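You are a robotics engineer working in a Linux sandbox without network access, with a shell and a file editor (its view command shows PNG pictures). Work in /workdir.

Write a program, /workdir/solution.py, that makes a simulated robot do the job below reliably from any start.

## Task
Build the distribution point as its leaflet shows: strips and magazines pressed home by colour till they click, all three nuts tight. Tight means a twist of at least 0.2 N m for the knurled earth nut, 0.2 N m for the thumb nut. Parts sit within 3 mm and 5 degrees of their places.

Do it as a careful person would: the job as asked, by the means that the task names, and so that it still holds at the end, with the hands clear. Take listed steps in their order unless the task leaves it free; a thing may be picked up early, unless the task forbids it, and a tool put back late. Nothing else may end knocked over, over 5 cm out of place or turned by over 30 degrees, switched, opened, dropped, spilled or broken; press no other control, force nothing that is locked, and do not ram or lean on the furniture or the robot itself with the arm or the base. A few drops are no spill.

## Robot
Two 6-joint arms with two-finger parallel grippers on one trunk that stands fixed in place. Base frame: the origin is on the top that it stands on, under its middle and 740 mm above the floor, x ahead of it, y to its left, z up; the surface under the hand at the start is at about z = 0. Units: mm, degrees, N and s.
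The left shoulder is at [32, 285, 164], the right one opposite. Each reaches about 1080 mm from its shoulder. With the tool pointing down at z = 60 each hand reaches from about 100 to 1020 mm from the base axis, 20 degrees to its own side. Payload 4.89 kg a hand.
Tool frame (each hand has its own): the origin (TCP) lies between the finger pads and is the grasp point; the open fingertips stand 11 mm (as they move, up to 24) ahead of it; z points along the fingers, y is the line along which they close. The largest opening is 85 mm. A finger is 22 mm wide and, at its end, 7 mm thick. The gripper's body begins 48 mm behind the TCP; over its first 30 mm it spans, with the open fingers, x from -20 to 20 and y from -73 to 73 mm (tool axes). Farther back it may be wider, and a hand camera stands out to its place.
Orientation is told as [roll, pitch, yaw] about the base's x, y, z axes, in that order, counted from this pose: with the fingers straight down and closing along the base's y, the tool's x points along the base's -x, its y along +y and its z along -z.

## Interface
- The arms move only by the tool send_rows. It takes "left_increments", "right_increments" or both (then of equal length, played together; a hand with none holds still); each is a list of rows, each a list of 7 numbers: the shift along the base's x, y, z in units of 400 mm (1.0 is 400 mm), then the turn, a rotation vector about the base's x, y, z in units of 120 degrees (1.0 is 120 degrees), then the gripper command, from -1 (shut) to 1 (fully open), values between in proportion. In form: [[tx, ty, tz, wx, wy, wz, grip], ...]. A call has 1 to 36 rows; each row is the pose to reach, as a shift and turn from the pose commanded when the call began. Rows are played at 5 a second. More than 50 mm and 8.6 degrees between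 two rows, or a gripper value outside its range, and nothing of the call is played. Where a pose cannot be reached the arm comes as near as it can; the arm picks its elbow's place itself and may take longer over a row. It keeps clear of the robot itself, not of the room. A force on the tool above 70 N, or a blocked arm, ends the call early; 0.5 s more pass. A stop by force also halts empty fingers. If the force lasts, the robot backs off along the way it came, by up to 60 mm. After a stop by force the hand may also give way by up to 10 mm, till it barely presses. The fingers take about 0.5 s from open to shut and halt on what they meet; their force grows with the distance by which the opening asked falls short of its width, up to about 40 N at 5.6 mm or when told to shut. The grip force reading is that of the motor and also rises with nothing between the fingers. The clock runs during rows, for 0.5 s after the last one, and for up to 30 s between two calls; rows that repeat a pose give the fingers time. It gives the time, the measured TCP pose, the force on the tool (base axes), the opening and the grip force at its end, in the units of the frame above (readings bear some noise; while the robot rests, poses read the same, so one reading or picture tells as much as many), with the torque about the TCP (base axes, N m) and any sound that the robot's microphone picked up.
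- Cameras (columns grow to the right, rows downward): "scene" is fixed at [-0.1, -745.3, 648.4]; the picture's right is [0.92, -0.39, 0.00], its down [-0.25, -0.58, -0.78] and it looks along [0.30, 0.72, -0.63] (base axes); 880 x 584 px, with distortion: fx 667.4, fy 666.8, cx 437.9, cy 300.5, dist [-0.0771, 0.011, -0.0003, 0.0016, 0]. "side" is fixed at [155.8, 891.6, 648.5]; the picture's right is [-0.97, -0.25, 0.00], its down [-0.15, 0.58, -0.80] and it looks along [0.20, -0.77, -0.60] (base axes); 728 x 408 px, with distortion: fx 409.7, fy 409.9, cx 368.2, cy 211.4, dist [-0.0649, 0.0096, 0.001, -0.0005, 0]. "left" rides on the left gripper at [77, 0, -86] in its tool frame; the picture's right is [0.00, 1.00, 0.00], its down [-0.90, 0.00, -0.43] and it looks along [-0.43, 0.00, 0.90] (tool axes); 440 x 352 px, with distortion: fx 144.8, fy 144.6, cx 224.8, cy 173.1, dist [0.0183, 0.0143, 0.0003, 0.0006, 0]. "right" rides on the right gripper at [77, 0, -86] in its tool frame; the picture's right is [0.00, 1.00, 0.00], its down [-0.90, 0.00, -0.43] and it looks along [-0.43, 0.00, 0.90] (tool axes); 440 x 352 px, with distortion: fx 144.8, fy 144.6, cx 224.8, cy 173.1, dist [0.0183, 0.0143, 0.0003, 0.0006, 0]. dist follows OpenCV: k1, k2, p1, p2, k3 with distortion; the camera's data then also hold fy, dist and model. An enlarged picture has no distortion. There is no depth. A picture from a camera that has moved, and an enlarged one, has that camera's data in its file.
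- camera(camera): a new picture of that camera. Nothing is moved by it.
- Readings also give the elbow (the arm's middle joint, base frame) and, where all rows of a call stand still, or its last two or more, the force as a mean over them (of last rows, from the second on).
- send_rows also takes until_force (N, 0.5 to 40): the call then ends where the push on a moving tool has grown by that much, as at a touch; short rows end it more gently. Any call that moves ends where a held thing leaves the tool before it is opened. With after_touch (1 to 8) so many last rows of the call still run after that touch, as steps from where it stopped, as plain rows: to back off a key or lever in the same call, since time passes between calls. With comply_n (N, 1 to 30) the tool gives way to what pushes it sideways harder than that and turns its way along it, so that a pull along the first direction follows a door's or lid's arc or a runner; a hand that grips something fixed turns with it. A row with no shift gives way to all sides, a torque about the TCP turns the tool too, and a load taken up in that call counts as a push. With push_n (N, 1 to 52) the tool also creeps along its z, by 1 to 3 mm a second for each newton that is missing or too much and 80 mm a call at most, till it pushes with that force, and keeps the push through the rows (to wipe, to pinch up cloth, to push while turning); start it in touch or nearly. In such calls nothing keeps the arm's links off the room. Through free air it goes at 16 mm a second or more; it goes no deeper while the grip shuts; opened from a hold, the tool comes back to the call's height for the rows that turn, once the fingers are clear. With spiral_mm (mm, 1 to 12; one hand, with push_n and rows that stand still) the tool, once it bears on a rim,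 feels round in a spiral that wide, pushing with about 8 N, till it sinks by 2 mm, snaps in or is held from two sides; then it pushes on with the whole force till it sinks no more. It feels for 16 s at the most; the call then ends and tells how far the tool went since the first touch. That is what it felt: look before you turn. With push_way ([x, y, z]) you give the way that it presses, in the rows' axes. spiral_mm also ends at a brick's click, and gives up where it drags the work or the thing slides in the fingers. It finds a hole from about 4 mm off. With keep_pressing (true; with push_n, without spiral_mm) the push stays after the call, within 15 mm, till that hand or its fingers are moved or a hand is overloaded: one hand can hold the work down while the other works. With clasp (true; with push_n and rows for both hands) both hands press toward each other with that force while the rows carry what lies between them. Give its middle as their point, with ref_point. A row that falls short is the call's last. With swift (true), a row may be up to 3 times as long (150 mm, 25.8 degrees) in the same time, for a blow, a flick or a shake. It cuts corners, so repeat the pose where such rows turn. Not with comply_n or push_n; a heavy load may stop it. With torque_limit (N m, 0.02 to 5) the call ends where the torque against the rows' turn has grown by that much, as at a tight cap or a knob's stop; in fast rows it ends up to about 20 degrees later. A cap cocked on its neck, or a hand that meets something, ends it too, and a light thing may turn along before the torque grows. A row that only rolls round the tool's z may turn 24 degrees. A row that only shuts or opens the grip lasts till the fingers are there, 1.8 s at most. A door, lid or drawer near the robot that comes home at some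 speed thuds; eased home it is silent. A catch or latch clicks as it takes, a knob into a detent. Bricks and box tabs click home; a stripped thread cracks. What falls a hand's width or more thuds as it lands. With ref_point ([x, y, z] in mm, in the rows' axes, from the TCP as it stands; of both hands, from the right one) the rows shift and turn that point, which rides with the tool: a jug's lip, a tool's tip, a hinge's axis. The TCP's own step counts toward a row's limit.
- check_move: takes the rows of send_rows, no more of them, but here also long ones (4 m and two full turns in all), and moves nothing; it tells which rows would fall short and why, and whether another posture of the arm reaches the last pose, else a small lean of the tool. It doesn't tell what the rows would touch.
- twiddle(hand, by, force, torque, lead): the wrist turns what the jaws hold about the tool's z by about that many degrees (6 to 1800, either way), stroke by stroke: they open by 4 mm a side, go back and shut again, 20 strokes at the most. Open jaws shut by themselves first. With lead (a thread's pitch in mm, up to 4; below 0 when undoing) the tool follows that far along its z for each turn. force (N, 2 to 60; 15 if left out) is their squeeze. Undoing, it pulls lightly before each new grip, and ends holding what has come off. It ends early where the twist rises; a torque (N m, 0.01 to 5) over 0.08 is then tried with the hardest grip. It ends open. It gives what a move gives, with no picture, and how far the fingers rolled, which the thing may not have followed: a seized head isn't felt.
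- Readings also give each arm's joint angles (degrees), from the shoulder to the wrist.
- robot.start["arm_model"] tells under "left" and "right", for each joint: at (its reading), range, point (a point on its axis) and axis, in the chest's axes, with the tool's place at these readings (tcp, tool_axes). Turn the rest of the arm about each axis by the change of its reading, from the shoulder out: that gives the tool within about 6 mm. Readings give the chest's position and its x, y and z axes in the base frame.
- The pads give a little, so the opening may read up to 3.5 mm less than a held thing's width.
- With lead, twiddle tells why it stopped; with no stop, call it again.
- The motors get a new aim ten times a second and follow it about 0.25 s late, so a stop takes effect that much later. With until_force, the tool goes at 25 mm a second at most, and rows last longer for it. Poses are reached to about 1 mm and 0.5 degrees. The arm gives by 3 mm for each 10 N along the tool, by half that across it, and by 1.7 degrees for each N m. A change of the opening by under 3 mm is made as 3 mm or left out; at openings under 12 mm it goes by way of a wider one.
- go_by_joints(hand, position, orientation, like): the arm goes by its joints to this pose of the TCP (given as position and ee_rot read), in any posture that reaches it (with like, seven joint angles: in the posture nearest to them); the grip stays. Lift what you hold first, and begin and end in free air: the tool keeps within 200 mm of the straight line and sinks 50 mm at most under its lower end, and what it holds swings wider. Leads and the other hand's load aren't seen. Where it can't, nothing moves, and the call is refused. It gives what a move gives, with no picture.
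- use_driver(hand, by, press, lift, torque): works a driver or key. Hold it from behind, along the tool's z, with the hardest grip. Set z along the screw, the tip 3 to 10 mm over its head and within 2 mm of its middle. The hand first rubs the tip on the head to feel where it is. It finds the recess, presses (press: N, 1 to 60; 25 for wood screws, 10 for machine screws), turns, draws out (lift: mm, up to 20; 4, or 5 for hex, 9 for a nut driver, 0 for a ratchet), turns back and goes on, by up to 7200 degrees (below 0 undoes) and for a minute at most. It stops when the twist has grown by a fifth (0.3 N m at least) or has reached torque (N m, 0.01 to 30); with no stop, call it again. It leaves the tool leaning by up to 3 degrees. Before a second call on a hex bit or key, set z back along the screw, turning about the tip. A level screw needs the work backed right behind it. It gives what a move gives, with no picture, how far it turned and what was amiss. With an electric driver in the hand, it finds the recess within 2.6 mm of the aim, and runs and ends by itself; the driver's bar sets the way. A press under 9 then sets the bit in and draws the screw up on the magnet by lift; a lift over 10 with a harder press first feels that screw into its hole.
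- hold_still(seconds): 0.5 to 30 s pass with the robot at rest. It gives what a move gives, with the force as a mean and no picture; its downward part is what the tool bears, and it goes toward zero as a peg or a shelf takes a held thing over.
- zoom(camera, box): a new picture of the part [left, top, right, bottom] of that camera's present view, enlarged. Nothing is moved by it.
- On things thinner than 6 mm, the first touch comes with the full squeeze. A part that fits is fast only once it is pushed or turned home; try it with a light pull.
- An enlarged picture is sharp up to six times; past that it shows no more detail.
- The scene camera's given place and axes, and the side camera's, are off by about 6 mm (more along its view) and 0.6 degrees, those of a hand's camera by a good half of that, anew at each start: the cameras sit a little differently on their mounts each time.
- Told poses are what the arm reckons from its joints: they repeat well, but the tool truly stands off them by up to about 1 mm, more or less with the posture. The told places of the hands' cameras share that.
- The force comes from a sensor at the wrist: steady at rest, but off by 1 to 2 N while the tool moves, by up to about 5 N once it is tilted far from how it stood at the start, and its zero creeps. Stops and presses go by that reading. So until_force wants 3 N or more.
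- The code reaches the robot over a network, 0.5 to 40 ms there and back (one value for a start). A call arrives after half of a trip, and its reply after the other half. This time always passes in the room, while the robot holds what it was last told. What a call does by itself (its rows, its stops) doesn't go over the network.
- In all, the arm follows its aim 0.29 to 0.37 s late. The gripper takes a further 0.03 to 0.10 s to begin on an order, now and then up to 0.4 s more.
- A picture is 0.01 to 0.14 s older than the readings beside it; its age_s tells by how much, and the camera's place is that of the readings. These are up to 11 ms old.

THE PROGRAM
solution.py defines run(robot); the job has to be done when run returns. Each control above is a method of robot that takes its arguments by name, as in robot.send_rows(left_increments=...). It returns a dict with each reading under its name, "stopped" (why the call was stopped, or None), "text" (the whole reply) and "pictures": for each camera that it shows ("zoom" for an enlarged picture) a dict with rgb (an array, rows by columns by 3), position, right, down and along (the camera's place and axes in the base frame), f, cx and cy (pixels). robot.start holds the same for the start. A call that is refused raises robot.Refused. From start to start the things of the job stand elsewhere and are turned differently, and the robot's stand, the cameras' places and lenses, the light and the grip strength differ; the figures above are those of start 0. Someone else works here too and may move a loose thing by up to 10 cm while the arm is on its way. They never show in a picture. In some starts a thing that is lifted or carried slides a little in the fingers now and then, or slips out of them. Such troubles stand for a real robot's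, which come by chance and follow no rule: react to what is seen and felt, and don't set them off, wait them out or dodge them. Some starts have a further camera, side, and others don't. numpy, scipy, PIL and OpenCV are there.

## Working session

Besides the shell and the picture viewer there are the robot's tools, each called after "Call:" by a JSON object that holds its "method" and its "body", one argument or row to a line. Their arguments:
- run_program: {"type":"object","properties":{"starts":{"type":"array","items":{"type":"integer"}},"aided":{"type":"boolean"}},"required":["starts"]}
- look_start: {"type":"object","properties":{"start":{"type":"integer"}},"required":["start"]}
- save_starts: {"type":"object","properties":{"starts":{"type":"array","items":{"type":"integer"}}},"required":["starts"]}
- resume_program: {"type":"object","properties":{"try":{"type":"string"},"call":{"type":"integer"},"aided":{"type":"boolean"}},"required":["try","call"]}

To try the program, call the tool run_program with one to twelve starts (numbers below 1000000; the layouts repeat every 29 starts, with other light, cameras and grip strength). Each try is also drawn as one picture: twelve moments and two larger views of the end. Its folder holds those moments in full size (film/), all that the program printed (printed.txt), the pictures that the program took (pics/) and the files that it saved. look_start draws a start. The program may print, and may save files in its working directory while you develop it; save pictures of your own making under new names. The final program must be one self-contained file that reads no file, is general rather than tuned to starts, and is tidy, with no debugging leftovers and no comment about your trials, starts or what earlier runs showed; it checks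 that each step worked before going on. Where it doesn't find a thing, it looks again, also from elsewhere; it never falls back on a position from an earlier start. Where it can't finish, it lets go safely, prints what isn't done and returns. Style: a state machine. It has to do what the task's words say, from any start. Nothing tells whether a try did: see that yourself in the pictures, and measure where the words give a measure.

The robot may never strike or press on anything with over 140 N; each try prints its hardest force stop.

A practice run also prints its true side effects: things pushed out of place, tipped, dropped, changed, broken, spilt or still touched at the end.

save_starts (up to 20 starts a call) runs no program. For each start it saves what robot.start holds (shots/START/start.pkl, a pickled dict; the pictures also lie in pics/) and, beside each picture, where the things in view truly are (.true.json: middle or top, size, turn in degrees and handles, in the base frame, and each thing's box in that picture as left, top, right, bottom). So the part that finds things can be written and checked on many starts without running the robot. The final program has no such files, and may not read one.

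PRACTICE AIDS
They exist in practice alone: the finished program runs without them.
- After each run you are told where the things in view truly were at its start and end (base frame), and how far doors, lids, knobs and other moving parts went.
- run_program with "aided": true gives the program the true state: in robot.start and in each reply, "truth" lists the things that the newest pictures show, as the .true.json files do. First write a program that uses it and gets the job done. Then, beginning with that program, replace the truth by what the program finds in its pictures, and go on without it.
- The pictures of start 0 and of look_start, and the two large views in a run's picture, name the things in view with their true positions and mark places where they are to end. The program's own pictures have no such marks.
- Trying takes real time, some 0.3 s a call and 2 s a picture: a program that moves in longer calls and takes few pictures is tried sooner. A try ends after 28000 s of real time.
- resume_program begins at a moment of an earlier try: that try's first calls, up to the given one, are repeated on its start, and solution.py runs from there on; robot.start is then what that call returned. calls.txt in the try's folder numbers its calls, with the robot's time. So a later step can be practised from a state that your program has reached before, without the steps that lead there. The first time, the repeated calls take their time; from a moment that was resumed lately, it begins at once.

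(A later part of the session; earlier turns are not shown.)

```bash
cd /workdir/dev; cat d_arm.py e_room.py
```

```text
# -------------------------------------------------------------------------------------------------- arms

TOOL_DOWN = pose(np.diag([-1.0, 1.0, -1.0]))
CAMERA = shift(77, 0, -86) @ turn(Y, -25.5) @ turn(Z, 90)       # a hand camera in its tool's frame, as it is told
FULL_OPENING = 85.3
MAX_ROWS = 36


class Trouble(Exception):
    """A step did not work out; the state machine decides what to do about it."""


def fingertip(opening):
    """How far the fingertips stand ahead of the TCP at this opening."""
    return math.sqrt(57.5 ** 2 - (opening / 2 - 5.7) ** 2) - 33.0


@functools.lru_cache
def hand_balls(opening):
    """Balls (x, y, z, radius) in the tool frame that cover the hand; the fingers are given as points."""
    tip, half = fingertip(opening), opening / 2
    finger = [(x, half + y, tip - z, 0) for x in (-11, 0, 11) for y in (0, 7) for z in (0, 9, 18, 28)]
    finger += [(x, half + 13.5, tip - z, 0) for x in (-7, 7) for z in (11, 20, 30)]
    finger += [(0, half + 7, tip - 42, 13), (0, half + 22, tip - 50, 11), (0, half / 2 + 42, tip / 2 - 58, 11),
               (0, 59, -80, 13), (9, half * 0.7 + 8, tip - 62, 11), (-9, half * 0.7 + 8, tip - 62, 11), (0, 22, -80, 21)]
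    body = [(0, 0, -68, 20), (0, 0, -115, 41), (0, 0, -145, 41), (84, 0, -104, 24), (55, 0, -118, 12),
            (-44, 0, -104, 20), (-44, 0, -122, 20)]
    return np.array(finger + [(x, -y, z, r) for x, y, z, r in finger] + body, float)


@functools.lru_cache
def hand_solid(opening):
    """What the hand hides from its own camera, in the tool frame."""
    tip, half = fingertip(opening), opening / 2
    return Solid(mirrored([(-11, 11, half, half + 7, tip - 38, tip, "~"), (-8, 8, half + 6, half + 14, tip - 38, tip - 8, "~"),
                           (-19, 19, half - 2, half + 36, -90, tip - 40, "~"), (-15, 15, half, half + 16, -90, tip - 35, "~")],
                          y=True) + [(-20, 20, -73, 73, -90, -57, "~")])


def chain(start, end, radius, count):
    return np.c_[np.linspace(start, end, count), np.full(count, radius)]


def moved(balls, by):
    return np.c_[apply(by, balls[:, :3]), balls[:, 3]]


def ball_gap(a, b):
    return (np.linalg.norm(a[:, None, :3] - b[:, :3], axis=2) - a[:, 3:] - b[:, 3]).min()


TRUNK = np.vstack([chain((0, 0, 10), (0, 0, 40), 42, 3), chain((-75, 0, 80), (0, 0, 80), 22, 5),
                   chain((-7, 0, 100), (-180, 0, 800), 20, 24)])


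class Arm:
    """One arm: its kinematics, its readings and its moves.

    A stance is (azimuth, reach, height, pitch, bend, roll): the wrist's centre in cylinder coordinates about
    the arm's column, and the three wrist angles. The right arm is treated as the left one's mirror image.
    """

    def __init__(self, robot, side):
        self.robot, self.side = robot, side
        self.mirror = np.array([1.0, 1.0 if side == "left" else -1.0, 1.0])
        model = robot.start["arm_model"][side]
        column, shoulder, _, elbow, wrist1, wrist2, wrist3 = np.array(model["point"]) * self.mirror
        across = np.array(model["axis"][1]) * self.mirror * self.mirror[1]
        self.column = column + np.array(robot.start["chest position"]) * self.mirror
        self.upper = np.linalg.norm(np.cross(elbow - shoulder, across))
        self.fore = np.linalg.norm(wrist1 - elbow)
        self.sideways = abs((wrist2 - column) @ across)
        self.knuckle = abs((wrist3 - wrist2) @ model["axis"][5] if side == "left" else
                           (wrist3 - wrist2) * self.mirror @ model["axis"][5])
        self.tool = np.linalg.norm(np.array(model["tcp"]) * self.mirror - wrist3) + self.knuckle
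        self.lens = robot.start["pictures"][side]
        self.read(robot.start)
        self.at = self.measured                 # where the tool stands when nothing pushes it
        self.grip = 1.0
        self.mount, self.calibrated = np.eye(4), False      # how the camera truly sits against what is told of it
        self.part, self.hold = None, None       # what the fingers hold, and its pose in the tool frame
        self.looks = None                       # its solid with the edges that it showed when it was gripped
        self.engaged = False                    # the hand is among things, and has to back out before it travels

    # kinematics

    def stance(self, tool):
        x_axis, z_axis, at = (tool[:3, k] * self.mirror for k in (0, 2, 3))
        centre = at - self.tool * z_axis - self.column
        reach = math.sqrt(max(centre[0] ** 2 + centre[1] ** 2 - self.sideways ** 2, 0.0))
        azimuth = math.atan2(centre[1], centre[0]) + math.atan2(self.sideways, reach)
        out = np.array([math.cos(azimuth), math.sin(azimuth), 0.0])
        across = np.array([-out[1], out[0], 0.0])
        knuckle = unit(np.cross(z_axis, across))
        angles = (math.atan2(knuckle @ out, knuckle[2]), math.acos(np.clip(-z_axis @ across, -1, 1)),
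                  math.atan2(x_axis @ np.cross(z_axis, knuckle), -x_axis @ knuckle))
        pitch, bend, roll = np.degrees(angles)
        return np.array([wrap(math.degrees(azimuth)), reach, centre[2], wrap(pitch - 90) + 90, bend, roll])

    def _frame(self, stance):
        azimuth, pitch, bend, roll = np.radians(stance[[0, 3, 4, 5]])
        out = np.array([math.cos(azimuth), math.sin(azimuth), 0.0])
        across = np.array([-out[1], out[0], 0.0])
        knuckle = out * math.sin(pitch) + Z * math.cos(pitch)
        down = out * math.cos(pitch) - Z * math.sin(pitch)
        z_axis = down * math.sin(bend) - across * math.cos(bend)
        x_axis = (down * math.cos(bend) + across * math.sin(bend)) * -math.sin(roll) - knuckle * math.cos(roll)
        centre = self.column + stance[1] * out - self.sideways * across + stance[2] * Z
        return out, across, knuckle, x_axis, z_axis, centre

    def tool_pose(self, stance):
        x_axis, z_axis, centre = (v * self.mirror for v in self._frame(stance)[3:])
        return pose(np.c_[x_axis, np.cross(z_axis, x_axis), z_axis], centre + self.tool * z_axis)

    def _shoulder_and_elbow(self, stance):
        pitch = math.radians(stance[3])
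        out, up = stance[1] - self.knuckle * math.sin(pitch), stance[2] - self.knuckle * math.cos(pitch)
        cosine = (out ** 2 + up ** 2 - self.upper ** 2 - self.fore ** 2) / (2 * self.upper * self.fore)
        elbow = math.acos(np.clip(cosine, -1, 1))
        lead = math.atan2(self.fore * math.sin(elbow), self.upper + self.fore * math.cos(elbow))
        return math.degrees(math.atan2(out, up) - lead), math.degrees(elbow)

    def slack(self, stance):
        """Degrees to the nearest limit of the joints' useful ranges (below 0 beyond it)."""
        shoulder, elbow = self._shoulder_and_elbow(stance)
        wrist = 90 + shoulder + elbow - stance[3]
        return min(160 - abs(stance[0]), shoulder + 78, 105 - shoulder, elbow - 16, 158 - elbow, wrist + 55, 262 - wrist,
                   stance[4] - 22, 158 - stance[4], 169 - abs(stance[5]), stance[1] - 60)

    def links(self, stance):
        """Balls that cover the column with the shoulder and upper arm, the forearm, and the wrist."""
        out, across, knuckle, _, z_axis, centre = self._frame(stance)
        lean = math.radians(self._shoulder_and_elbow(stance)[0])
        shoulder = self.column - 138 * across
        elbow = shoulder + self.upper * (out * math.sin(lean) + Z * math.cos(lean))
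        wrist2 = centre - self.knuckle * knuckle
        wrist1 = wrist2 + 127 * across
        inner = [chain(self.column - 140 * Z, self.column - 100 * Z, 78, 2), chain(self.column - 40 * Z, self.column + 10 * Z, 62, 2),
                 chain(self.column, shoulder - 10 * across, 61, 4),
                 chain(shoulder, elbow, 52, 9), chain(elbow - 10 * across, elbow + 135 * across, 60, 4)]
        fore = [chain(elbow + 131 * across, wrist1, 42, 9)]
        wrist = [chain(wrist1 + 15 * across, wrist2, 43, 4), chain(wrist2 - 18 * knuckle, centre, 43, 4),
                 chain(centre - 18 * z_axis, centre + 75 * z_axis, 43, 3)]
        return [np.vstack(balls) * (*self.mirror, 1) for balls in (inner, fore, wrist)]

    def body(self, tool, opening, part=None, hold=None):
        """Balls that cover the whole arm and its hand, and the part in it if a hold is given."""
        load = [moved(part.hull, tool @ hold)] if part and hold is not None else []
        return np.vstack([*self.links(self.stance(tool)), moved(hand_balls(round(opening)), tool), *load])

    # readings and moves

    def read(self, reply):
        turned = Rotation.from_euler("xyz", reply[self.side + "_ee_rot"], degrees=True).as_matrix()
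        self.measured = pose(turned, reply[self.side + "_position"]) @ TOOL_DOWN
        self.opening = reply[self.side + "_width"]
        self.force = np.array(reply.get(self.side + "_mean force", reply[self.side + "_force"]))
        self.moment = np.array(reply[self.side + "_moment"])
        self.reply = reply
        return reply

    def rows(self, path):
        """The path as rows; their rotation vectors run on steadily past half a turn."""
        rows, last = [], np.zeros(3)
        for tool in path:
            turned = rotvec_of(tool @ inv(self.at))
            last = min(turned, turned - 360 * unit(turned), key=lambda option: np.linalg.norm(option - last))
            rows.append([*map(float, (tool[:3, 3] - self.at[:3, 3]) / 400), *map(float, last / 120), self.grip])
        return rows

    def send(self, path, opening=None, **options):
        """Plays one row for each pose of the path; an opening of 0 shuts the fingers with their whole force."""
        if opening is not None:
            self.grip = float(np.clip(2 * opening / FULL_OPENING - 1, -1, 1))
        reply = self.read(self.robot.send_rows(**{self.side + "_increments": self.rows(path)}, **options))
        distance, angle = gap(path[-1], self.measured)
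        arrived = not reply["stopped"] and "push_n" not in options and distance < 2.0 and angle < 1.0
        self.at = path[-1] if arrived else self.measured
        return reply

    def line(self, goal, step=25.0):
        """Poses on the straight way to the goal, starting and ending gently."""
        twist = np.r_[goal[:3, 3] - self.at[:3, 3], rotvec_of(goal @ inv(self.at))]
        count = math.ceil(max(np.linalg.norm(twist[:3]) / step, np.linalg.norm(twist[3:]) / 6, 1e-6))
        shares = (np.arange(count + 1) + 0.5).clip(max=count) / count if count > 1 else [1.0]
        return [pose(from_twist(twist * s)[:3, :3] @ self.at[:3, :3], self.at[:3, 3] + twist[:3] * s) for s in shares]

    def follow(self, path, opening=None):
        """Goes along the path through free air and comes to rest at its end."""
        path = list(path) + [path[-1]]
        while path:
            turns = 120 * np.array(self.rows(path[:MAX_ROWS]))[:, 3:6]
            playable = (np.linalg.norm(np.diff(turns, axis=0), axis=1) < 8.4) & (np.linalg.norm(turns[1:], axis=1) < 170)
            count = 1 + int(np.cumprod(playable).sum())
            reply = self.send(path[:count], opening)
            distance, angle = gap(path[count - 1], self.measured)
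            if reply["stopped"] or distance > 6 or angle > 3:
                raise Trouble(f"the {self.side} arm did not get through: {reply['stopped'] or 'it fell short'}")
            path = path[count:]

    def slide(self, goal, opening=None, step=25.0):
        self.follow(self.line(goal, step), opening)

    def set_fingers(self, opening):
        self.send([self.at], opening)

    def sweep(self, stances, step=42.0):
        """Poses along the stances, spaced as one row may go."""
        stances = np.array(stances)
        fine = np.vstack([np.linspace(a, b, 12, endpoint=False) for a, b in zip(stances, stances[1:])] + [stances[-1]])
        poses = [self.tool_pose(s) for s in fine]
        steps = [gap(a, b) for a, b in zip(poses, poses[1:])]
        length = np.r_[0, np.cumsum([max(distance / step, angle / 7.2, 1e-6) for distance, angle in steps])]
        count = math.ceil(length[-1])
        marks = (np.arange(count + 1) + 0.5).clip(max=count) * length[-1] / count
        return np.array([np.interp(marks, length, column) for column in fine.T]).T

    def swing(self, goal):
        """Goes a short way to the goal with each joint turning one way only."""
        self.follow([self.tool_pose(stance) for stance in self.sweep([self.stance(self.at), self.stance(goal)])])

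    def refusal(self, path):
        """The first pose of the path that the robot finds out of reach or too near itself, or None."""
        path = [path[i] for i in np.linspace(0, len(path) - 1, min(len(path), 30)).round().astype(int)]
        reply = self.robot.check_move(**{self.side + "_increments": self.rows(path)})
        short = re.search(r"would fall short: row (\d+)", reply["text"])
        return path[int(short[1]) - 1] if short else None

    def feel(self, way, force, step=3.0):
        """Shifts the tool by that way until it meets the force; tells whether it did."""
        count = min(MAX_ROWS - 1, math.ceil(np.linalg.norm(way) / step))
        path = [pose(at=np.multiply(way, k / count)) @ self.at for k in range(1, count + 1)]
        stopped = self.send(path + path[-1:], until_force=force)["stopped"]
        if stopped and "force" not in stopped:
            raise Trouble(f"the {self.side} arm was stopped: {stopped}")
        return bool(stopped)

    def twiddle(self, **options):
        reply = self.read(self.robot.twiddle(hand=self.side, **options))
        self.at, self.grip = self.measured, 2 * self.opening / FULL_OPENING - 1
        return reply


# -------------------------------------------------------------------------------------------------- room

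TABLE_X, TABLE_Y = np.arange(-100, 760, 5.0), np.arange(-1400, 1000, 5.0)
BACK_LEAN = math.radians(25)    # leaflets that stand at the back lean away at least this far
BACK_TOP = 270.0
WALL = 668.0                    # the arms stay before this x, behind which a wall may stand
APART = 18.0                    # the least distance between the two arms
AMPLE = 12.0                    # so much room to spare is as good as any
HOVER = 70.0                    # how far before a grip the hand stops to look
GAUGE = 14.0                    # how far over the case's first touch a part is lined up
STROKE = 180.0                  # how far the wrist rolls in one stroke on a nut
STRAY = 250.0                   # how far a part may be from where it was lost
LIKELY, SURE = 0.66, 0.8        # scores of a thing that is seen from afar
HOOKS = [(0, 73), *itertools.product((-84, 84), (-73, -30, 30, 73)), (-45, -73), (45, -73)]     # free spots by the case's walls
PARKS = [np.array([azimuth, 330.0, 520.0, 90.0, 90.0, 0.0]) for azimuth in (35, 80, 5, 120, 155)]


class Way(typing.NamedTuple):
    """A way to pick a part up: by which arm, with which of its grips, and how far the fingers open for it."""
    arm: Arm
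    number: int
    grip: np.ndarray
    opening: float
    merit: float = 0.0


class Room:
    """What is known of the table and the things on it, and how the arms can move among them."""
< truncated lines 273-463 >
..., 110, 0, 10, 10, 25)) + (0, 0, dice.uniform(0, 250), 0, 0, 0)
                           for s in (start, end))
            yield [start, first, last, end]

    def travel(self, arm, goal, opening=None):
        """Takes the tool to the goal through free air, with the other arm where it stands."""
        other = self.other(arm)
        width = max(arm.opening, opening or 0)

        def spare(tool, balls=other.body(other.at, other.opening, other.part, other.hold)):
            return self.spare(arm, tool, width, arm.part, arm.hold, balls)

        least = min(0.0, spare(arm.at), spare(goal, None)) - 2
        refusals = 0
        for stances in self.routes(arm.stance(arm.at), arm.stance(goal), gap(arm.at, goal)[0] < 110):
            if any(spare(arm.tool_pose(stance)) < least for stance in stances[1:-1]):
                continue
            path = [arm.tool_pose(stance) for stance in arm.sweep(stances)]
            if all(spare(tool) >= least for tool in path[::-1]):
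                refused = arm.refusal(path)
                if refused is None:
                    return self.follow(arm, path, opening)
                refusals += 1
                self.barred.append((arm, refused if refusals < 8 else goal))
                if refusals == 8:
                    break
        raise Trouble(f"no free way was found for the {arm.side} arm")

    def require(self, arm, tools):
        """Makes sure that the robot will take the arm on to these poses, which are near it."""
        refused = arm.refusal(tools)
        if refused is not None:
            self.barred.append((arm, refused))
            raise Trouble(f"the {arm.side} arm would come too near the robot")

    def follow(self, arm, path, opening):
        """Plays a route; where something blocks it, the arm goes back a little and keeps away from there."""
        try:
            arm.follow(path, opening)
        except Trouble as trouble:
            if "blocked" in str(trouble) or "force" in str(trouble):
                reached = int(np.argmin([np.dot(gap(arm.at, tool), (1, 6)) for tool in path]))
                self.bumps.append((arm, path[min(reached + 1, len(path) - 1)]))
                arm.slide(path[max(reached - 2, 0)])
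            raise

    def make_way(self, arm, tools):
        """Parks the other arm clear of these poses and of the way to them."""
        stances = np.linspace(arm.stance(arm.at), arm.stance(tools[0]), 6)
        passes = [arm.tool_pose(np.r_[s[:2], max(s[2], 250), s[3:]]) for s in stances]
        other, park = self.other(arm), self.best_park(arm, tools, arm.part, arm.hold, passes)[0]
        if gap(other.at, park)[0] > 20:
            try:
                self.travel(other, park)
            except Trouble:
                self.travel(arm, arm.tool_pose(PARKS[0]))
                self.travel(other, park)

    def vantages(self, spot, height, wanted_yaw):
        """(arm, tool) for the poses from which a camera looks straight down on the spot, the best first."""
        options = []
        for arm, yaw in itertools.product(self.arms, range(0, 360, 45)):
            tool = on_table(*spot, yaw) @ shift(CAMERA[0, 3], 0, height) @ TOOL_DOWN
            room = self.spare(arm, tool, FULL_OPENING, arm.part, arm.hold)
            if room >= 0:
                sight = chain((*spot, 0), (*spot, height), 0, 12)
                room = min(room, self.best_park(arm, [tool], arm.part, arm.hold)[1], ball_gap(sight, arm.links(arm.stance(tool))[0]) / 4 + 2)
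                cost = abs(wrap(yaw - wanted_yaw)) / 30 + arm.stance(tool)[1] / 150 + 6 * bool(arm.part)
                options.append((room - cost, arm, tool))
        return [option[1:] for option in sorted(options, key=lambda option: -option[0])]

    # grips

    def hover_over(self, arm, tool, part, hold):
        """A pose near the tool's in which the part hangs higher than the case, wherever that stands, and its room."""
        outward = unit((tool[:3, 3] - arm.column * arm.mirror) * (1, 1, 0))
        hovers = [pose(at=outward * aside + Z * (POST_TOP + 22 - part.seat[2, 3])) @ tool
                  for aside in ((0,) if part.kind is COVER else (0, -45, 45))]
        rooms = [self.spare_for(arm, [(hover, part.kind.width, hold)], part) for hover in hovers[:1]]
        rooms += [self.spare_for(arm, [(hover, part.kind.width, hold)], part) for hover in hovers[1:] if rooms[0] < 4]
        return hovers[np.argmax(rooms)], max(rooms)

    def seat_options(self, arm, part, hold):
        """(merit, yaw) for the ways round in which the arm can fit the part with this hold, the best first."""
        options = []
        for yaw in range(0, 360, 30 if part.kind is NUT else 180):
            tool = self.case.pose @ part.seat @ turn(Z, yaw) @ inv(hold)
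            poses = fitting_poses(part, tool, hold)
            rolls = [arm.stance(p[0])[5] for p in poses]
            room = self.spare_for(arm, poses, part) if np.abs(np.diff(rolls)).max() < 90 else -1
            if room >= 0:
                room = min(room, self.hover_over(arm, tool, part, hold)[1])
            if room >= 0:
                options.append((room - abs(rolls[0] - arm.stance(arm.at)[5]) / 90, yaw))
        return sorted(options, reverse=True)

    def is_roomy(self, part):
        """Whether an arm has room to fit the part without leaning far."""
        holds = [inv(part.grip(Z, lean=lean)) for lean in ((0,) if part.kind is NUT else (0, 30, -30))]
        return any(merit > 2 for hold in holds for arm in self.arms for merit, _ in self.seat_options(arm, part, hold))

    def best_pick(self, part, at, busy, setbacks, least=-math.inf):
        """The best way to pick the part up from that pose, or None if none has the least merit.

        busy is the arm that last worked; setbacks are counted by arm and by way.
        """
        up, options = nearest_axis(at[2, :3]), []
        for arm, (number, (cost, grip)), extra in itertools.product(self.arms, enumerate(part.grips(tuple(up))), (16, 9, 5.5)):
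            cost += (16 / extra) ** 2 - 1 + (arm is not busy) + 12 * setbacks[arm, number] + 3 * setbacks[arm]
            options.append((cost, Way(arm, number, grip, min(part.width(inv(grip)) + extra, FULL_OPENING))))
        best, seats = None, {}
        for cost, way in sorted(options, key=lambda option: option[0]):
            if least > AMPLE - cost - 2:
                break
            arm, tool, hold, back = way.arm, at @ way.grip, part.squared(inv(way.grip)), shift(z=-HOVER / 2)
            poses = [(tool, way.opening, None), (tool @ back, way.opening, None),
                     (shift(z=lift_of(part)) @ tool, part.width(hold), hold), (tool @ back @ back, way.opening, None)]
            room = self.spare_for(arm, poses, part)
            if room < 0:
                continue
            if up[2] > 0:
                if way[:2] not in seats:
                    seats[way[:2]] = self.seat_options(arm, part, hold)
                cost += 3 - min(3, seats[way[:2]][0][0]) if seats[way[:2]] else DETOUR
            sight = chain((tool @ CAMERA)[:3, 3], apply(at, part.middle), 0, 20)
            cost += 6 * (self.from_things(sight, part) < 0)
            cost += abs(arm.stance(tool)[5] - arm.stance(arm.at)[5]) / 120 + arm.stance(tool)[1] / 300
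            if room - cost > least:
                best, least = way._replace(merit=room - cost), room - cost
        return best

    def touches(self, thing, way):
        """Poses from which shut fingers can draw the thing that way: on a part's top, or behind the case's wall."""
        frame = level_frame(thing, thing.pose)
        offsets = [(0, 0), (0, 5), (0, -5), (thing.size[0] / 4, 0), (-thing.size[0] / 4, 0)]
        if thing is self.case:
            offsets = sorted(HOOKS, key=lambda hook: -unit(frame[:3, :2] @ hook) @ way)[:3]
        for offset in offsets:
            above, below = apply(inv(thing.pose) @ frame, [[(*offset, 50)], [(*offset, -50)]])
            top = 50 - 100 * np.nan_to_num(thing.block.first_hit(above, below)[1][0], posinf=0.5)
            yield from (frame @ shift(*offset, top + fingertip(0)) @ turn(Z, spin) @ TOOL_DOWN for spin in range(0, 360, 45))

    def drags(self, thing, distances):
        """(arm, tool, way) for the free ways to draw the thing along, the shortest first."""
        at = thing.pose
        for distance, yaw in itertools.product(distances, range(0, 360, 30)):
            way = turn(Z, heading(at) + yaw)[:3, 0] * distance
            steps = [pose(at=way * share) for share in np.linspace(0, 1, distance // 10 + 1)]
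            gaps = [self.from_things(moved(thing.rim, step @ at), thing) for step in steps]
            if min(gaps) > min(gaps[0], 2) - 1 and self.bare[self.footprint(thing, steps[-1] @ at, 15) > 0].mean() > 0.9:
                free = ((arm, tool, way) for tool in self.touches(thing, way) for arm in self.arms
                        if self.spare_for(arm, [(step @ tool, 0, None) for step in (*steps, shift(z=HOVER))], thing) > 2
                        and (thing is not self.case or self.spare(arm, shift(z=3) @ tool, 0, careful=True) > 2))
                yield from itertools.islice(free, 1)

    def best_shift(self):
        """The shortest of the ways to draw the case along that make most of its empty seats roomy, if any helps."""
        def roomy(way):
            self.case.pose = pose(at=way) @ start
            return sum(self.is_roomy(part) for part in self.parts if not part.done)

        start, drags = self.case.pose, [(None, None, 0 * Z), *self.drags(self.case, (30, 45))]
        best = max(drags, key=lambda drag: roomy(0.85 * drag[2]))
        self.case.pose = start
        return best if best[0] else None

    def best_drag(self, part, tries):
        """A way to draw the part along, if possible one that soon lets it be gripped; each further try takes another."""
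        useful, others = [], []
        for arm, tool, way in self.drags(part, (40, 70, 100)):
            if self.best_pick(part, pose(at=0.7 * way) @ part.pose, arm, collections.Counter(), -AMPLE):
                useful.append((arm, tool, way))
            else:
                others.insert(0, (arm, tool, way))
            if len(useful) > tries:
                break
        options = useful or others
        return options[tries % len(options)] if options else None

    def meetings(self, giver):
        """(merit, giver's tool, taker's grip) for ways to pass the giver's part on a quarter turn nearer to upright."""
        taker, part, hold = self.other(giver), giver.part, giver.hold
        held_at = inv(hold)[0, 3]
        along = held_at - math.copysign(HAND_GAP, held_at)
        side = nearest_axis(-hold[2, :3] * (0, 1, 1))
        across = -giver.mirror[1] * Y
        options = []
        for top, yaw, tilt, swing, x, y, z in itertools.product([(0, 1, 0), (0, -1, 0)] if side[2] else [(0, 0, 1)], (0, 180),
                                                                (45, 30, 60), (0, 25, -25), (330, 260), (0, -120, 120), (250, 330)):
            cost = abs(tilt - 45) / 10 + abs(swing) / 15 + (x != 330) + abs(y) / 100 + (z != 250)
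            options.append((cost, top, yaw, tilt, swing, x, y, z))
        found = []
        for cost, top, yaw, tilt, swing, x, y, z in sorted(options):
            sine, cosine = math.sin(math.radians(tilt)), math.cos(math.radians(tilt))
            new_side, new_top = Z * cosine - across * sine, Z * sine + across * cosine
            turned = np.c_[new_side, new_top, np.cross(new_side, new_top)] @ np.array([side, top, np.cross(side, top)])
            at = on_table(x, y, swing) @ pose(turned, z * Z)
            given, grip = at @ inv(hold), part.grip(top, yaw, along)
            taken, back = at @ grip, shift(z=-HOVER)
            giving, taking = part.width(hold) + 18, part.width(inv(grip)) + 20
            apart = ball_gap(giver.body(given, giving), taker.body(taken, taking))
            room = min(self.spare(giver, given, giving, part, hold), self.spare(giver, given @ back, giving), 4 * apart,
                       self.spare(taker, taken, taking, part, inv(grip)), self.spare(taker, taken @ back, taking))
            if room >= 0:
                cost += abs(taker.stance(taken)[5]) / 120 + 5 * (top[2] and not self.seat_options(taker, part, inv(grip)))
                found.append((room - cost, given, grip))
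            if len(found) == 6:
                break
        return sorted(found, key=lambda option: -option[0])

    def free_spots(self, arm, tries):
        """Poses in which the arm can set its part down with room round it; each further try begins elsewhere."""
        part, hold = arm.part, arm.hold
        taken = np.bitwise_or.reduce([self.footprint(thing, at, 10) for thing, at in self.placed()])
        free = self.bare & ~taken & (self.cells[..., 0] > 120) & (self.cells[..., 0] < self.foot - 30)
        spots = self.cells[::8, ::8][free[::8, ::8] > 0]
        wanted, opening = (330, (0, -150, 150)[tries % 3], 0), min(part.width(hold) + 12, FULL_OPENING)
        for x, y, _ in sorted(spots, key=lambda spot: np.linalg.norm(spot - wanted)):
            for yaw in np.roll((0, 180, 90, 270, 45, 225, 135, 315), tries):
                at = on_table(x, y, yaw) @ part.resting(part.rest_in(hold))
                tool = at @ inv(hold)
                poses = [(tool, opening, hold), (tool @ shift(z=-HOVER), opening, None), (shift(z=lift_of(part)) @ tool, opening, hold)]
                if free[self.footprint(part, at, 20) > 0].all() and self.spare_for(arm, poses, part) > 3:
                    yield at

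    def best_spot(self, arm, tries):
        """A free spot for the arm's part, if possible one from which it can well be picked up for its next step."""
        best, least = None, AMPLE - DETOUR
        for count, at in enumerate(self.free_spots(arm, tries)):
            way = self.best_pick(arm.part, at, arm, collections.Counter(), least)
            if way or best is None:
                best, least = at, way.merit + 2 if way else least
            if least > -5 or count > (20 if at[2, 2] > 0.5 or least > AMPLE - DETOUR else 200):
                break
        if best is None:
            raise Trouble("no free spot was found for it")
        return best


def level_frame(thing, at):
    """An upright frame at the thing's middle, with x along its length."""
    return pose(turn(Z, heading(at))[:3, :3], apply(at, thing.middle))


def fitting_poses(part, tool, hold):
    """(tool, opening, hold) for the poses that the hand goes through as it fits a part with the tool there."""
    strokes = [(tool @ turn(Z, roll), 38, None) for roll in np.linspace(-10, STROKE + 3, 7) if part.kind is NUT]
    return [(shift(z=z) @ tool, part.kind.width, hold) for z in (part.kind.entry + GAUGE, 0)] + strokes


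def lift_of(part):
    """How far a part is raised straight up before it is carried."""
    return 25.0 if part.kind is COVER else HOVER
```

```bash
cd /workdir/dev; sed -n 28,226p e_room.py
```

```text
class Room:
    """What is known of the table and the things on it, and how the arms can move among them."""

    def __init__(self, robot):
        self.arms = Arm(robot, "right"), Arm(robot, "left")
        self.case, self.parts = Thing("case", CASE, "grey"), make_parts()
        self.things = [self.case, *self.parts]
        self.cells = lattice(TABLE_X, TABLE_Y, [0.0])[:, :, 0]
        self.bare = np.zeros(self.cells.shape[:2], np.uint8)    # the table is known to be clear of anything else
        self.foot = np.full(len(TABLE_Y), 450.0)                # where that ends at the back, for each y
        self.bumps = []                                         # (arm, tool) where a move was blocked
        self.barred = []                                        # (arm, tool) that the robot refused for the present part

    def other(self, arm):
        return self.arms[arm is self.arms[0]]

    def placed(self):
        """The things that lie on the table or sit in the case, with their poses."""
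        if self.case.pose is not None:
            yield from ((part, self.case.pose @ part.seat) for part in self.parts if part.seated)
        yield from ((thing, thing.pose) for thing in self.things if thing.pose is not None)

    def ground(self, thing, at):
        """A level frame under the thing's middle: on the table, or on the floor of the case if it is in there."""
        frame, case = level_frame(thing, at), self.case
        inside = thing is not case and case.pose is not None and (np.abs(inv(case.pose) @ frame)[:2, 3] < case.size[:2] / 2).all()
        return shift(z=FLOOR * inside - frame[2, 3]) @ frame

    def settled(self, thing, at):
        """The nearest pose in which the thing lies flat on the ground."""
        up = nearest_axis(at[2, :3])
        return thing.aligned(at, up, Z, self.ground(thing, at)[:3, 3] + Z * abs(up @ thing.size) / 2)

    def lies_flat(self, thing):
        return np.less(gap(thing.pose, self.settled(thing, thing.pose)), (4, 5)).all()

    def footprint(self, thing, at, margin):
        """A map of the table's cells that lie within the margin of the thing."""
        corners = (apply(at, thing.solid.corners)[:, 1::-1] - (TABLE_Y[0], TABLE_X[0])) / 5
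        hull = cv2.convexHull(corners.round().astype(np.int32))
        cells = cv2.fillConvexPoly(np.zeros_like(self.bare), hull, 1)
        return cv2.polylines(cells, [hull], True, 1, 1 + round(margin / 2.5))

    def note_bare(self, cells):
        self.bare |= cells
        blocked = cv2.dilate(self.bare, np.ones((24, 1)), anchor=(0, 0)) == 0
        blocked[TABLE_X < 450], blocked[-1] = False, True
        self.foot = TABLE_X[blocked.argmax(0)]

    def sought(self):
        """The loose things whose places are not surely known."""
        held = [arm.part for arm in self.arms]
        return [thing for thing in self.things if not thing.seated and thing not in held and thing.score < SURE]

    def doubt_round(self, place):
        """The loose parts round a place where one was lost may have been moved by it."""
        for part in self.parts:
            if part.pose is not None and math.dist(part.pose[:2, 3], place) < STRAY:
                part.score = min(part.score, LIKELY)

    def may_hold(self, patch, x, y):
        """Whether a thing of this patch may lie there: on the table, and not where one as large is sure to be."""
        near = np.linalg.norm(self.cells[..., :2] - (x, y), axis=2) < patch[0] / 2 + 30
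        claims = [thing.block.distance(apply(inv(at), [(x, y, 5)]))[0] < 4 for thing, at in self.placed()
                  if thing.kind.patch >= patch and thing.score >= SURE]
        return self.bare[near].mean() > 0.15 and not any(claims)

    def shows_twin(self, part, eye, point):
        """Whether the line of sight through the point meets a fitted part that could be taken for this one."""
        twins = [(thing, inv(at)) for thing, at in self.placed() if thing.seated and thing.colour == part.colour == "black"]
        return any(thing.block.first_hit(apply(back, [eye]), apply(back, [2 * point - eye]), 2.0)[0][0] >= 0 for thing, back in twins)

    def landed(self, part, at, eye):
        """The pose after the part has come along the line of sight from the eye, till the table or a thing bears it."""
        way = unit(apply(at, part.middle) - eye)
        for distance in range(-70, 120, 2):
            rim = moved(part.rim, pose(at=way * distance) @ at)
            if min(rim[:, 2].min(), self.from_things(rim, part)) < -3:      # a thing that it only grazes does not
                break
        return pose(at=way * (distance - 4)) @ at

    def note_sighting(self, like, at, score):
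        """Takes it that a thing like this one lies there, unless a better or larger one is known to, or a leaflet."""
        area = self.footprint(like, at, 0)
        if score < SURE and (area & (self.cells[..., 0] > self.foot + 60)).any():
            return
        rivals = [thing for thing in self.things if thing.pose is not None
                  and (self.footprint(thing, thing.pose, 0) & area).sum() > 0.5 * min(area.sum(), thing.size[0] * thing.size[1] / 25)]
        if any((thing.kind.patch, thing.score) > (like.kind.patch, score) for thing in rivals):
            return
        for thing in rivals:
            thing.pose, thing.score = None, 0.0
        twins = [thing for thing in self.sought() if (thing.kind, thing.colour) == (like.kind, like.colour) and thing.score < score]
        if twins:
            self.note_pose(min(twins, key=lambda twin: twin.score), at, score)

    def note_pose(self, thing, at, score):
        thing.pose, thing.score = at, score
        if score >= SURE:
            self.note_bare(self.footprint(thing, at, 15))

    # room to spare

    def from_back(self, balls):
        """How far the balls are from the wall and from what stands before it."""
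        x, y, z, radius = balls[balls[:, 0] + balls[:, 3] > self.foot.min() - 40].T[:, :, None]
        ahead = np.maximum((self.foot[::2] - x) * math.cos(BACK_LEAN) + z * math.sin(BACK_LEAN), z - BACK_TOP)
        distance = np.minimum(np.hypot(np.maximum(ahead, 0), np.maximum(np.abs(y - TABLE_Y[::2]) - 5, 0)), WALL - x)
        return (distance - radius).min(initial=99.0)

    def from_things(self, balls, but):
        nearest = 99.0
        balls = balls[balls[:, 2] - balls[:, 3] < 150]
        for thing, at in self.placed():
            if thing is not but and len(balls):
                local = apply(inv(at), balls[:, :3])
                near = (np.abs(local - thing.middle) - thing.size / 2).max(1) - balls[:, 3] < 30
                if near.any():
                    nearest = min(nearest, (thing.block.distance(local[near]) - balls[near, 3]).min())
        return nearest

    def spare(self, arm, tool, opening, part=None, hold=None, other=None, careful=False):
        """The room to spare at a pose, up to AMPLE; below 0 the arm cannot be there.

        The part rides in the hand if its hold is given, and other holds the balls of the other arm.
        A careful move may bring the fingers close to things and the part into touch with them.
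        """
        stance = arm.stance(tool)
        if arm.slack(stance) < 0:
            return arm.slack(stance) - 50
        inner, fore, wrist = arm.links(stance)
        hand = moved(hand_balls(round(opening)), tool)
        load = moved(part.hull, tool @ hold) if part and hold is not None else hand[:0]
        outer = np.vstack([hand, load, wrist])
        low = np.vstack([hand, wrist]) if careful else outer
        things = min(self.from_things(low, part), 99 if careful else (low[:, 2] - low[:, 3]).min())
        if len(load) and not careful and self.case.pose is not None:
            things = min(things, part.block.distance(apply(inv(tool @ hold) @ self.case.pose, POST_TIPS)).min())
        gaps = [AMPLE, 2 * arm.slack(stance), 4 * (things - 0.5) if careful else things - 8,
                self.from_back(np.vstack([outer, fore])) - 6, ball_gap(np.vstack([outer, fore, inner]), TRUNK) - 10,
                ball_gap(wrist, inner) - 30, ball_gap(np.vstack([hand, load]), inner) - 19,
                ball_gap(np.vstack([hand[hand[:, 3] > 0], load]), fore) - 17]
        for poses, within in ((self.bumps, (45, 20)), (self.barred, (25, 10))):
            gaps += [-1.5 for whose, where in poses if whose is arm and np.less(gap(tool, where), within).all()]
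        if other is not None:
            gaps.append(ball_gap(np.vstack([outer, fore, inner]), other) - APART)
        return min(gaps)

    def best_park(self, arm, tools, part, hold, passes=()):
        """Where the other arm can wait while this one takes the part to those poses, and the room between them.

        If it can be, it also waits clear of the poses that this one passes.
        """
        def rooms_from(poses):
            balls = np.vstack([arm.body(tool, 40, part, hold) for tool in poses])
            return np.array([min(AMPLE, ball_gap(balls, other.body(park, 50)) - APART) for park in parks])

        other = self.other(arm)
        parks = [other.tool_pose(park) for park in PARKS]
        rooms = rooms_from(tools)
        bonus = 5 * np.array([gap(park, other.at)[0] < 20 for park in parks]) + 15 * (rooms_from(passes) > 0 if passes else 0)
        best = np.argmax(rooms + bonus * (rooms > 4))
        return parks[best], rooms[best]

    def spare_for(self, arm, poses, part):
        """The least room for a careful step through (tool, opening, hold) poses, with the other arm parked."""
        least = AMPLE
        for tool, opening, hold in poses:
            least = min(least, self.spare(arm, tool, opening, part, hold, careful=True))
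            if least < 0:
                return least
        hold = next((hold for _, _, hold in poses if hold is not None), None)
        return min(least, self.best_park(arm, [poses[0][0], poses[-1][0]], part, hold)[1])

    # routes

    @staticmethod
    def routes(start, end, short):
        """Lists of stances that lead from one stance to another, the plainer ones first."""
        if short:
            yield [start, end]
        for height in (250, 330, 430, 560, 0):
            first, last = (np.r_[s[:2], max(s[2], height), s[3:]] for s in (start, end))
            yield [start, first, last, end]
            for reach in (330, 240, 450):
                near, far = (np.r_[s[0], reach, s[2:]] for s in (first, last))
                yield [start, first, (near + far) / 2, last, end]
                yield [start, first, near, far, last, end]
                yield [start, near, far, last, end]
                yield [start, first, near, far, end]
        dice = np.random.default_rng(0)
        for _ in range(150):
            first, last = (s + dice.normal(0, (15, 110, 0, 10, 10, 25)) + (0, 0, dice.uniform(0, 250), 0, 0, 0)
                           for s in (start, end))
            yield [start, first, last, end]

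    def travel(self, arm, goal, opening=None):
        """Takes the tool to the goal through free air, with the other arm where it stands."""
```

```bash
cd /workdir/dev; cat g_job.py
```

```text
# --------------------------------------------------------------------------------------------------- job

TORQUE = 0.3                    # N m, for every nut
PITCH = 1.0                     # of the threads
TOUCH = 6.0                     # a force that tells of a touch
HOME = 2.0                      # how far over its seat a part may read when it is home
PATIENCE = 150                  # states that one part may take before the job is given up


class Job:
    """The state machine: each state is a method that does one step, checks it, and returns the next state."""

    def __init__(self, robot):
        self.robot, self.room = robot, Room(robot)
        self.eyes, self.case = Eyes(robot, self.room), self.room.case
        self.arm, self.part = self.room.arms[0], self.room.parts[0]
        self.way, self.yaw = None, 0.0          # how the part is gripped, and which way round it goes in
        self.setbacks = collections.Counter()   # with the present part: in all, with its hold, by arm, by way, by the case
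        self.states = 0                         # that it has taken

    def run(self):
        state = self.begin
        while state:
            self.states += 1
            try:
                state = state() if self.states < PATIENCE else self.give_up()
            except (Trouble, self.robot.Refused) as trouble:
                print(f"{self.part.name}: {trouble}")
                self.note_setback()
                state = self.recover

    def note_setback(self):
        self.setbacks.update(["all", "hold"])
        if self.way:
            self.setbacks.update([self.arm, self.way[:2], (self.arm, "yaw", self.yaw)])

    # what to do next

    def begin(self):
        """Raises both hands over everything."""
        for arm in self.room.arms:
            arm.slide(shift(z=max(0.0, 420 - arm.at[2, 3])) @ arm.at, FULL_OPENING, step=45)
        return self.choose

    def choose(self):
        """Goes on with the first part that is not done, from where it is."""
        part = next((part for part in self.room.parts if not part.done), None)
        if part is None:
            return self.finish
        if part is not self.part:
            self.part, self.way, self.setbacks, self.states = part, None, collections.Counter(), 0
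            self.room.barred.clear()
        if self.case.pose is None:
            return self.find
        if part.seated:
            return self.check
        if self.arm.part:
            return self.carry if part.can_go_in(self.arm.hold) else self.hand_over if part.kind.snaps else self.put_down
        if part.pose is None:
            return self.find
        return self.approach if self.setbacks["case"] > 2 or self.room.is_roomy(part) else self.shift_case

    def find(self):
        """Looks where the missing thing was last, then over the whole table, then closer and from other sides."""
        missing = self.case if self.case.pose is None else self.part
        rounds = [[((245, y), 480, 0) for y in (-100, -350, 150, 400, -600, -850)]]
        rounds += [[((x, y), 330, yaw)] for y in (-100, -350, 150, -600, 400, -850) for x, yaw in ((120, 90), (420, -90))]
        if missing.last_place is not None:
            self.room.doubt_round(missing.last_place)
            yaws = 135 * (self.setbacks["all"] - 1 + np.arange(3))
            rounds[:0] = [[(missing.last_place, height, yaw)] for height, yaw in zip((300, 240, 240), yaws)]
        for stations in rounds:
            for spot, height, yaw in stations:
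                arm = self.room.sought() and self.visit(spot, height, yaw)
                if arm:
                    self.eyes.scan(arm, missing)
            if missing.pose is not None:
                return self.choose
        print(f"the {missing.name} was not found")
        return self.give_up

    def visit(self, spot, height, yaw):
        """Takes a camera over the spot; gives its arm, or None if neither gets there."""
        for arm, tool in self.room.vantages(spot, height, yaw)[:3]:
            with contextlib.suppress(Trouble):
                self.room.make_way(arm, [tool])
                self.room.travel(arm, tool, None if arm.part else FULL_OPENING)
                if not arm.calibrated:
                    self.eyes.calibrate(arm)
                return arm
        return None

    # picking up

    def grip_pose(self):
        return self.part.pose @ self.way.grip

    def approach(self):
        """Takes a hand over the part and measures it from there."""
        part = self.part
        self.way = self.room.best_pick(part, part.pose, self.arm, self.setbacks)
        if self.way is None:
            return self.drag
        arm = self.arm = self.way.arm
        tool = self.grip_pose()
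        hover = tool @ shift(z=-HOVER)
        self.room.make_way(arm, [tool, hover])
        self.ready_camera(arm)
        self.room.travel(arm, hover, self.way.opening)
        self.eyes.measure_lying(arm, part, 12, faces=True)
        if np.greater(gap(tool, self.grip_pose()), (7, 10)).any():
            return self.approach
        self.room.require(arm, [self.grip_pose()])
        return self.grip

    def drag(self):
        """Draws a part that the fingers cannot get round into the open."""
        drag = self.room.best_drag(self.part, self.setbacks["all"])
        if drag is None:
            self.part.lose(self.part.pose)
            raise Trouble("no way to grip or shift it was found")
        self.draw(self.part, *drag)
        return self.choose

    def shift_case(self):
        """Draws the case a little aside, where it stands so near the robot that no hand has room at the seat."""
        drag = self.room.best_shift()
        self.setbacks["case"] += 1 if drag else 3
        if drag:
            self.draw(self.case, *drag)
        return self.choose

    def draw(self, thing, arm, tool, way):
        """Draws the thing that way with the shut fingertips, if it lies where it was thought to."""
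        self.arm, planned = arm, thing.pose
        self.room.make_way(arm, [tool, shift(z=HOVER) @ tool, pose(at=way) @ tool])
        self.ready_camera(arm)
        self.room.travel(arm, shift(z=HOVER) @ tool, 0)
        self.eyes.measure_lying(arm, thing, 12, faces=thing is self.part)
        if np.greater(gap(planned, thing.pose), (3, 6)).any():
            return
        arm.engaged = True
        arm.slide(shift(z=HOVER / 2) @ tool)
        if not arm.feel((0, 0, -HOVER / 2 - 12), TOUCH):
            raise Trouble("the fingertips did not touch it")
        start = arm.at
        if thing is self.case:
            arm.slide(shift(z=3) @ start)
            arm.feel(way, 4 * TOUCH)
        else:
            arm.send(arm.line(pose(at=way) @ start, 6), push_n=TOUCH)
        thing.pose = shift(*0.9 * (arm.at - start)[:2, 3]) @ thing.pose
        thing.last_place = apply(thing.pose, thing.middle)[:2]
        self.withdraw(arm, 0)
        self.note_setback()
        self.eyes.measure_lying(arm, thing, 12, faces=thing is self.part)

    def ready_camera(self, arm):
        """Calibrates the arm's camera if the survey did not."""
        for park in PARKS:
            if not arm.calibrated:
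                self.room.travel(arm, arm.tool_pose(park), FULL_OPENING)
                self.eyes.calibrate(arm)

    def grip(self):
        """Feels down round the part, looks once more, shuts the fingers and lifts it."""
        arm, part = self.arm, self.part
        arm.engaged = True
        arm.slide(self.grip_pose() @ shift(z=-HOVER * 0.6))
        self.reach_in(arm, self.grip_pose())
        self.eyes.measure_lying(arm, part, 4.5)
        arm.send([self.grip_pose()] * 2, until_force=TOUCH)
        flat = self.room.lies_flat(part)
        self.take(arm, part.pose)
        if part.is_over(self.case.pose, arm.at @ arm.hold):
            self.yaw = heading(inv(self.case.pose) @ arm.at @ arm.hold)
            return self.press
        if flat:
            arm.slide(shift(z=lift_of(part)) @ arm.at)
        elif arm.feel((0, 0, HOVER + 10), 3 * TOUCH):
            raise Trouble("it is caught under something")
        arm.engaged = False
        self.eyes.measure_hold(arm)
        return self.choose

    def reach_in(self, arm, tool):
        if arm.feel(tool[:3, 3] - arm.at[:3, 3], TOUCH):
            raise Trouble("the open fingers met something")
        if gap(arm.at, tool)[0] > 3:
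            raise Trouble("the hand did not get to it")

    def take(self, arm, at):
        """Shuts the fingers on the part, which has that pose."""
        hold = self.part.squared(inv(arm.at) @ at)
        arm.set_fingers(0)
        if abs(arm.opening - self.part.width(hold)) > 4:
            raise Trouble(f"the fingers shut to {arm.opening} mm, which is not its width")
        arm.part, arm.hold = self.part, hold
        self.part.pose, self.setbacks["hold"] = None, 0
        self.eyes.learn_hold(arm)

    def hand_over(self):
        """Passes a long part that is not held by its top to the other hand, which takes it a quarter turn nearer to that."""
        giver, part = self.arm, self.part
        taker, meetings = self.room.other(giver), self.room.meetings(giver)
        if not meetings:
            self.note_setback()
            return self.put_down
        _, given, grip = meetings[self.setbacks["all"] % len(meetings)]
        self.room.make_way(giver, [given])
        self.ready_camera(taker)
        self.room.travel(giver, given)
        self.eyes.measure_hold(giver)
        self.room.travel(taker, giver.at @ giver.hold @ grip @ shift(z=-HOVER), part.width(inv(grip)) + 20)
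        taker.engaged = True
        taker.slide(self.eyes.measure_offered(taker) @ grip @ shift(z=-HOVER * 0.6))
        self.reach_in(taker, self.eyes.measure_offered(taker) @ grip)
        self.take(taker, self.eyes.measure_offered(taker))
        self.arm, giver.part = taker, None
        giver.engaged, taker.engaged = True, False
        self.withdraw(giver, 18)
        self.eyes.measure_hold(taker)
        return self.choose

    def put_down(self):
        """Takes the part over a free spot of the table, as nearly upright as its hold allows, to be gripped anew."""
        arm = self.arm
        tool = self.room.best_spot(arm, self.setbacks["all"]) @ inv(arm.hold)
        hover = shift(z=lift_of(self.part)) @ tool
        self.room.make_way(arm, [tool, hover])
        self.room.travel(arm, hover)
        self.room.require(arm, [tool])
        return self.let_go

    def let_go(self):
        """Lowers the part till it touches, and opens the fingers."""
        arm, part = self.arm, self.part
        arm.engaged = True
        arm.feel((0, 0, -apply(arm.at @ arm.hold, part.hull[:, :3])[:, 2].min() - 12), TOUCH)
        arm.part, part.pose = None, self.room.settled(part, arm.at @ arm.hold)
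        self.withdraw(arm, 10)
        return self.choose

    def withdraw(self, arm, extra):
        """Opens the fingers by so much more and draws the empty hand back."""
        if extra:
            arm.set_fingers(arm.opening + extra)
        arm.feel(-arm.at[:3, 2] * HOVER * 0.5, 2 * TOUCH)
        arm.slide(arm.at @ shift(z=-HOVER * 0.5))
        arm.engaged = False

    # fitting

    def seat_pose(self):
        """The tool's pose with the held part at its seat."""
        return self.case.pose @ self.part.seat @ turn(Z, self.yaw) @ inv(self.arm.hold)

    def height(self):
        """How far over its seat the held part is."""
        return self.arm.at[2, 3] - self.seat_pose()[2, 3]

    def carry(self):
        """Takes the part high over its seat, and measures the case and the hold from there."""
        arm, part = self.arm, self.part
        options = self.room.seat_options(arm, part, arm.hold)
        if not options or self.setbacks["hold"] > 2:
            self.note_setback()
            return self.put_down
        self.yaw = max((merit - 4 * self.setbacks[arm, "yaw", yaw], yaw) for merit, yaw in options)[1]
        tool = self.seat_pose()
        hover = self.room.hover_over(arm, tool, part, arm.hold)[0]
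        self.room.make_way(arm, [tool, hover])
        self.room.travel(arm, hover)
        self.eyes.measure_lying(arm, self.case, 9)
        self.eyes.measure_hold(arm)
        if np.greater(gap(tool, self.seat_pose()), (7, 5)).any():
            return self.carry
        self.room.require(arm, [step[0] for step in fitting_poses(part, shift(z=-3) @ self.seat_pose(), arm.hold)])
        return self.line_up

    def line_up(self):
        """Lowers the part till it hangs just over the case, and lines it up there by sight."""
        arm, over = self.arm, shift(z=self.part.kind.entry + GAUGE)
        if np.linalg.norm((arm.at - self.seat_pose())[:2, 3]) > 20:
            self.room.travel(arm, over @ self.seat_pose())
        arm.engaged = True
        arm.slide(shift(z=max(0.0, self.height() - over[2, 3]) / 2) @ over @ self.seat_pose())
        arm.slide(over @ self.seat_pose())
        for _ in range(4):
            self.eyes.measure_hold(arm)
            self.eyes.measure_seat(arm)
            distance, angle = gap(arm.at, over @ self.seat_pose())
            arm.slide(over @ self.seat_pose())
            if distance < 1.0 and angle < 0.7:
                return self.press
        raise Trouble("it could not be lined up")

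    def press(self):
        """Feels the part down into its seat, and presses it home."""
        arm, kind = self.arm, self.part.kind
        sounds = self.sink(TOUCH)
        if self.height() > kind.inside:
            sounds += self.sink(2 * TOUCH)
        if self.height() > kind.inside:
            sounds += arm.send([arm.at] * 2, push_n=10, spiral_mm=3, push_way=[0, 0, -1])["text"]
        if self.height() > kind.inside:
            raise Trouble(f"it stays {self.height():.1f} mm over its seat")
        if kind is NUT:
            return self.tighten
        sounds += self.sink(kind.push)
        if kind.snaps and "snap" not in sounds:
            sounds += self.sink(kind.push + 6)
        if kind.snaps:
            home = self.height() < HOME and ("snap" in sounds or arm.feel((0, 0, 5), TOUCH, 1))
        else:
            home = abs(self.height()) < 2 * HOME
        if not home:
            raise Trouble(f"it did not go home, and is {self.height():.1f} mm over its seat")
        return self.release

    def sink(self, force):
        """Lowers the part till it meets the force; gives the reply's text, which tells of sounds."""
        self.arm.feel((0, 0, -self.height() - 4 - 0.35 * force), force)
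        return self.arm.reply["text"]

    def tighten(self):
        """Runs the nut down its thread till the twist reaches the torque."""
        arm, part = self.arm, self.part
        held_at, hold = arm.at @ arm.hold, inv(part.grip(Z))
        self.yaw = heading(inv(self.case.pose) @ arm.at @ hold)
        start = pose(self.case.pose[:3, :3], held_at[:3, 3]) @ turn(Z, self.yaw) @ inv(hold)
        if np.greater(gap(arm.at, start), (1.5, 2.0)).any():
            arm.set_fingers(arm.opening + 12)
            arm.swing(start)
        arm.part, arm.hold, part.seated = None, hold, True
        stopped = arm.twiddle(by=1080, force=15, torque=TORQUE, lead=PITCH)["stopped"]
        while not stopped and self.height() > -5:
            arm.swing(shift(z=arm.at[2, 3] - start[2, 3]) @ start)
            stopped = arm.twiddle(by=1080, force=15, torque=TORQUE, lead=PITCH)["stopped"]
        part.tight = "torque asked" in (stopped or "")
        if not part.tight:
            raise Trouble(f"it did not get tight: {stopped or 'it turns on and on'}")
        self.withdraw(arm, 0)
        return self.check

    def release(self):
        arm, part = self.arm, self.part
        arm.part, part.seated = None, True
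        self.withdraw(arm, 3.4 if part.kind is MAGAZINE else 8)
        return self.check

    def check(self):
        """Looks whether the part sits at its seat now that the hand has let go."""
        arm, part = self.arm, self.part
        if np.linalg.norm((arm.at - self.case.pose @ part.seat)[:3, 3]) > 220:
            arm = self.visit((self.case.pose @ part.seat)[:2, 3], 200, 0) or arm
        self.eyes.measure_lying(arm, self.case, 9)
        seat, at = self.case.pose @ part.seat, self.eyes.measure_seated(arm, part)
        if at is None:
            part.seated = False
            part.lose(seat)
            raise Trouble("it is not at its seat")
        distance, angle = gap(seat, at)
        if distance > 2.8 or angle > 4 or part.kind is NUT and not part.tight:
            part.seated, part.pose = False, at
            raise Trouble(f"it sits {distance:.1f} mm and {angle:.1f} degrees off its seat")
        part.done = True
        self.case.take_in(part)
        print(f"{part.name}: done")
        return self.choose

    # ending

    def recover(self):
        """Finds out what the hands hold, and takes them back into free air."""
        reply = self.robot.hold_still(seconds=0.5)
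        for arm in self.room.arms:
            arm.read(reply)
            arm.at = arm.measured
            if arm.part and arm.opening < arm.part.width(arm.hold) - 6:
                arm.part.lose(arm.at @ arm.hold)
                arm.part = None
        for arm in self.room.arms:
            if arm.engaged and not arm.part:
                self.withdraw(arm, 8 if arm.grip == -1 else 0)
            elif arm.engaged and arm.feel((0, 0, 40), 2 * TOUCH):
                return self.release
            arm.engaged = False
        return self.choose

    def give_up(self):
        """Sets down what is held, and tells what is not done."""
        print("not done:", ", ".join(part.name for part in self.room.parts if not part.done))
        self.states = 0
        for step in (self.recover, self.put_down, self.let_go):
            with contextlib.suppress(Trouble, self.robot.Refused):
                if step == self.recover or self.arm.part:
                    step()
        return self.finish

    def finish(self):
        """Takes the hands clear."""
        for arm in self.room.arms:
            with contextlib.suppress(Trouble, self.robot.Refused):
                if arm.at[2, 3] < 250:
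                    self.room.travel(arm, arm.tool_pose(PARKS[0]))


def run(robot):
    Job(robot).run()
```

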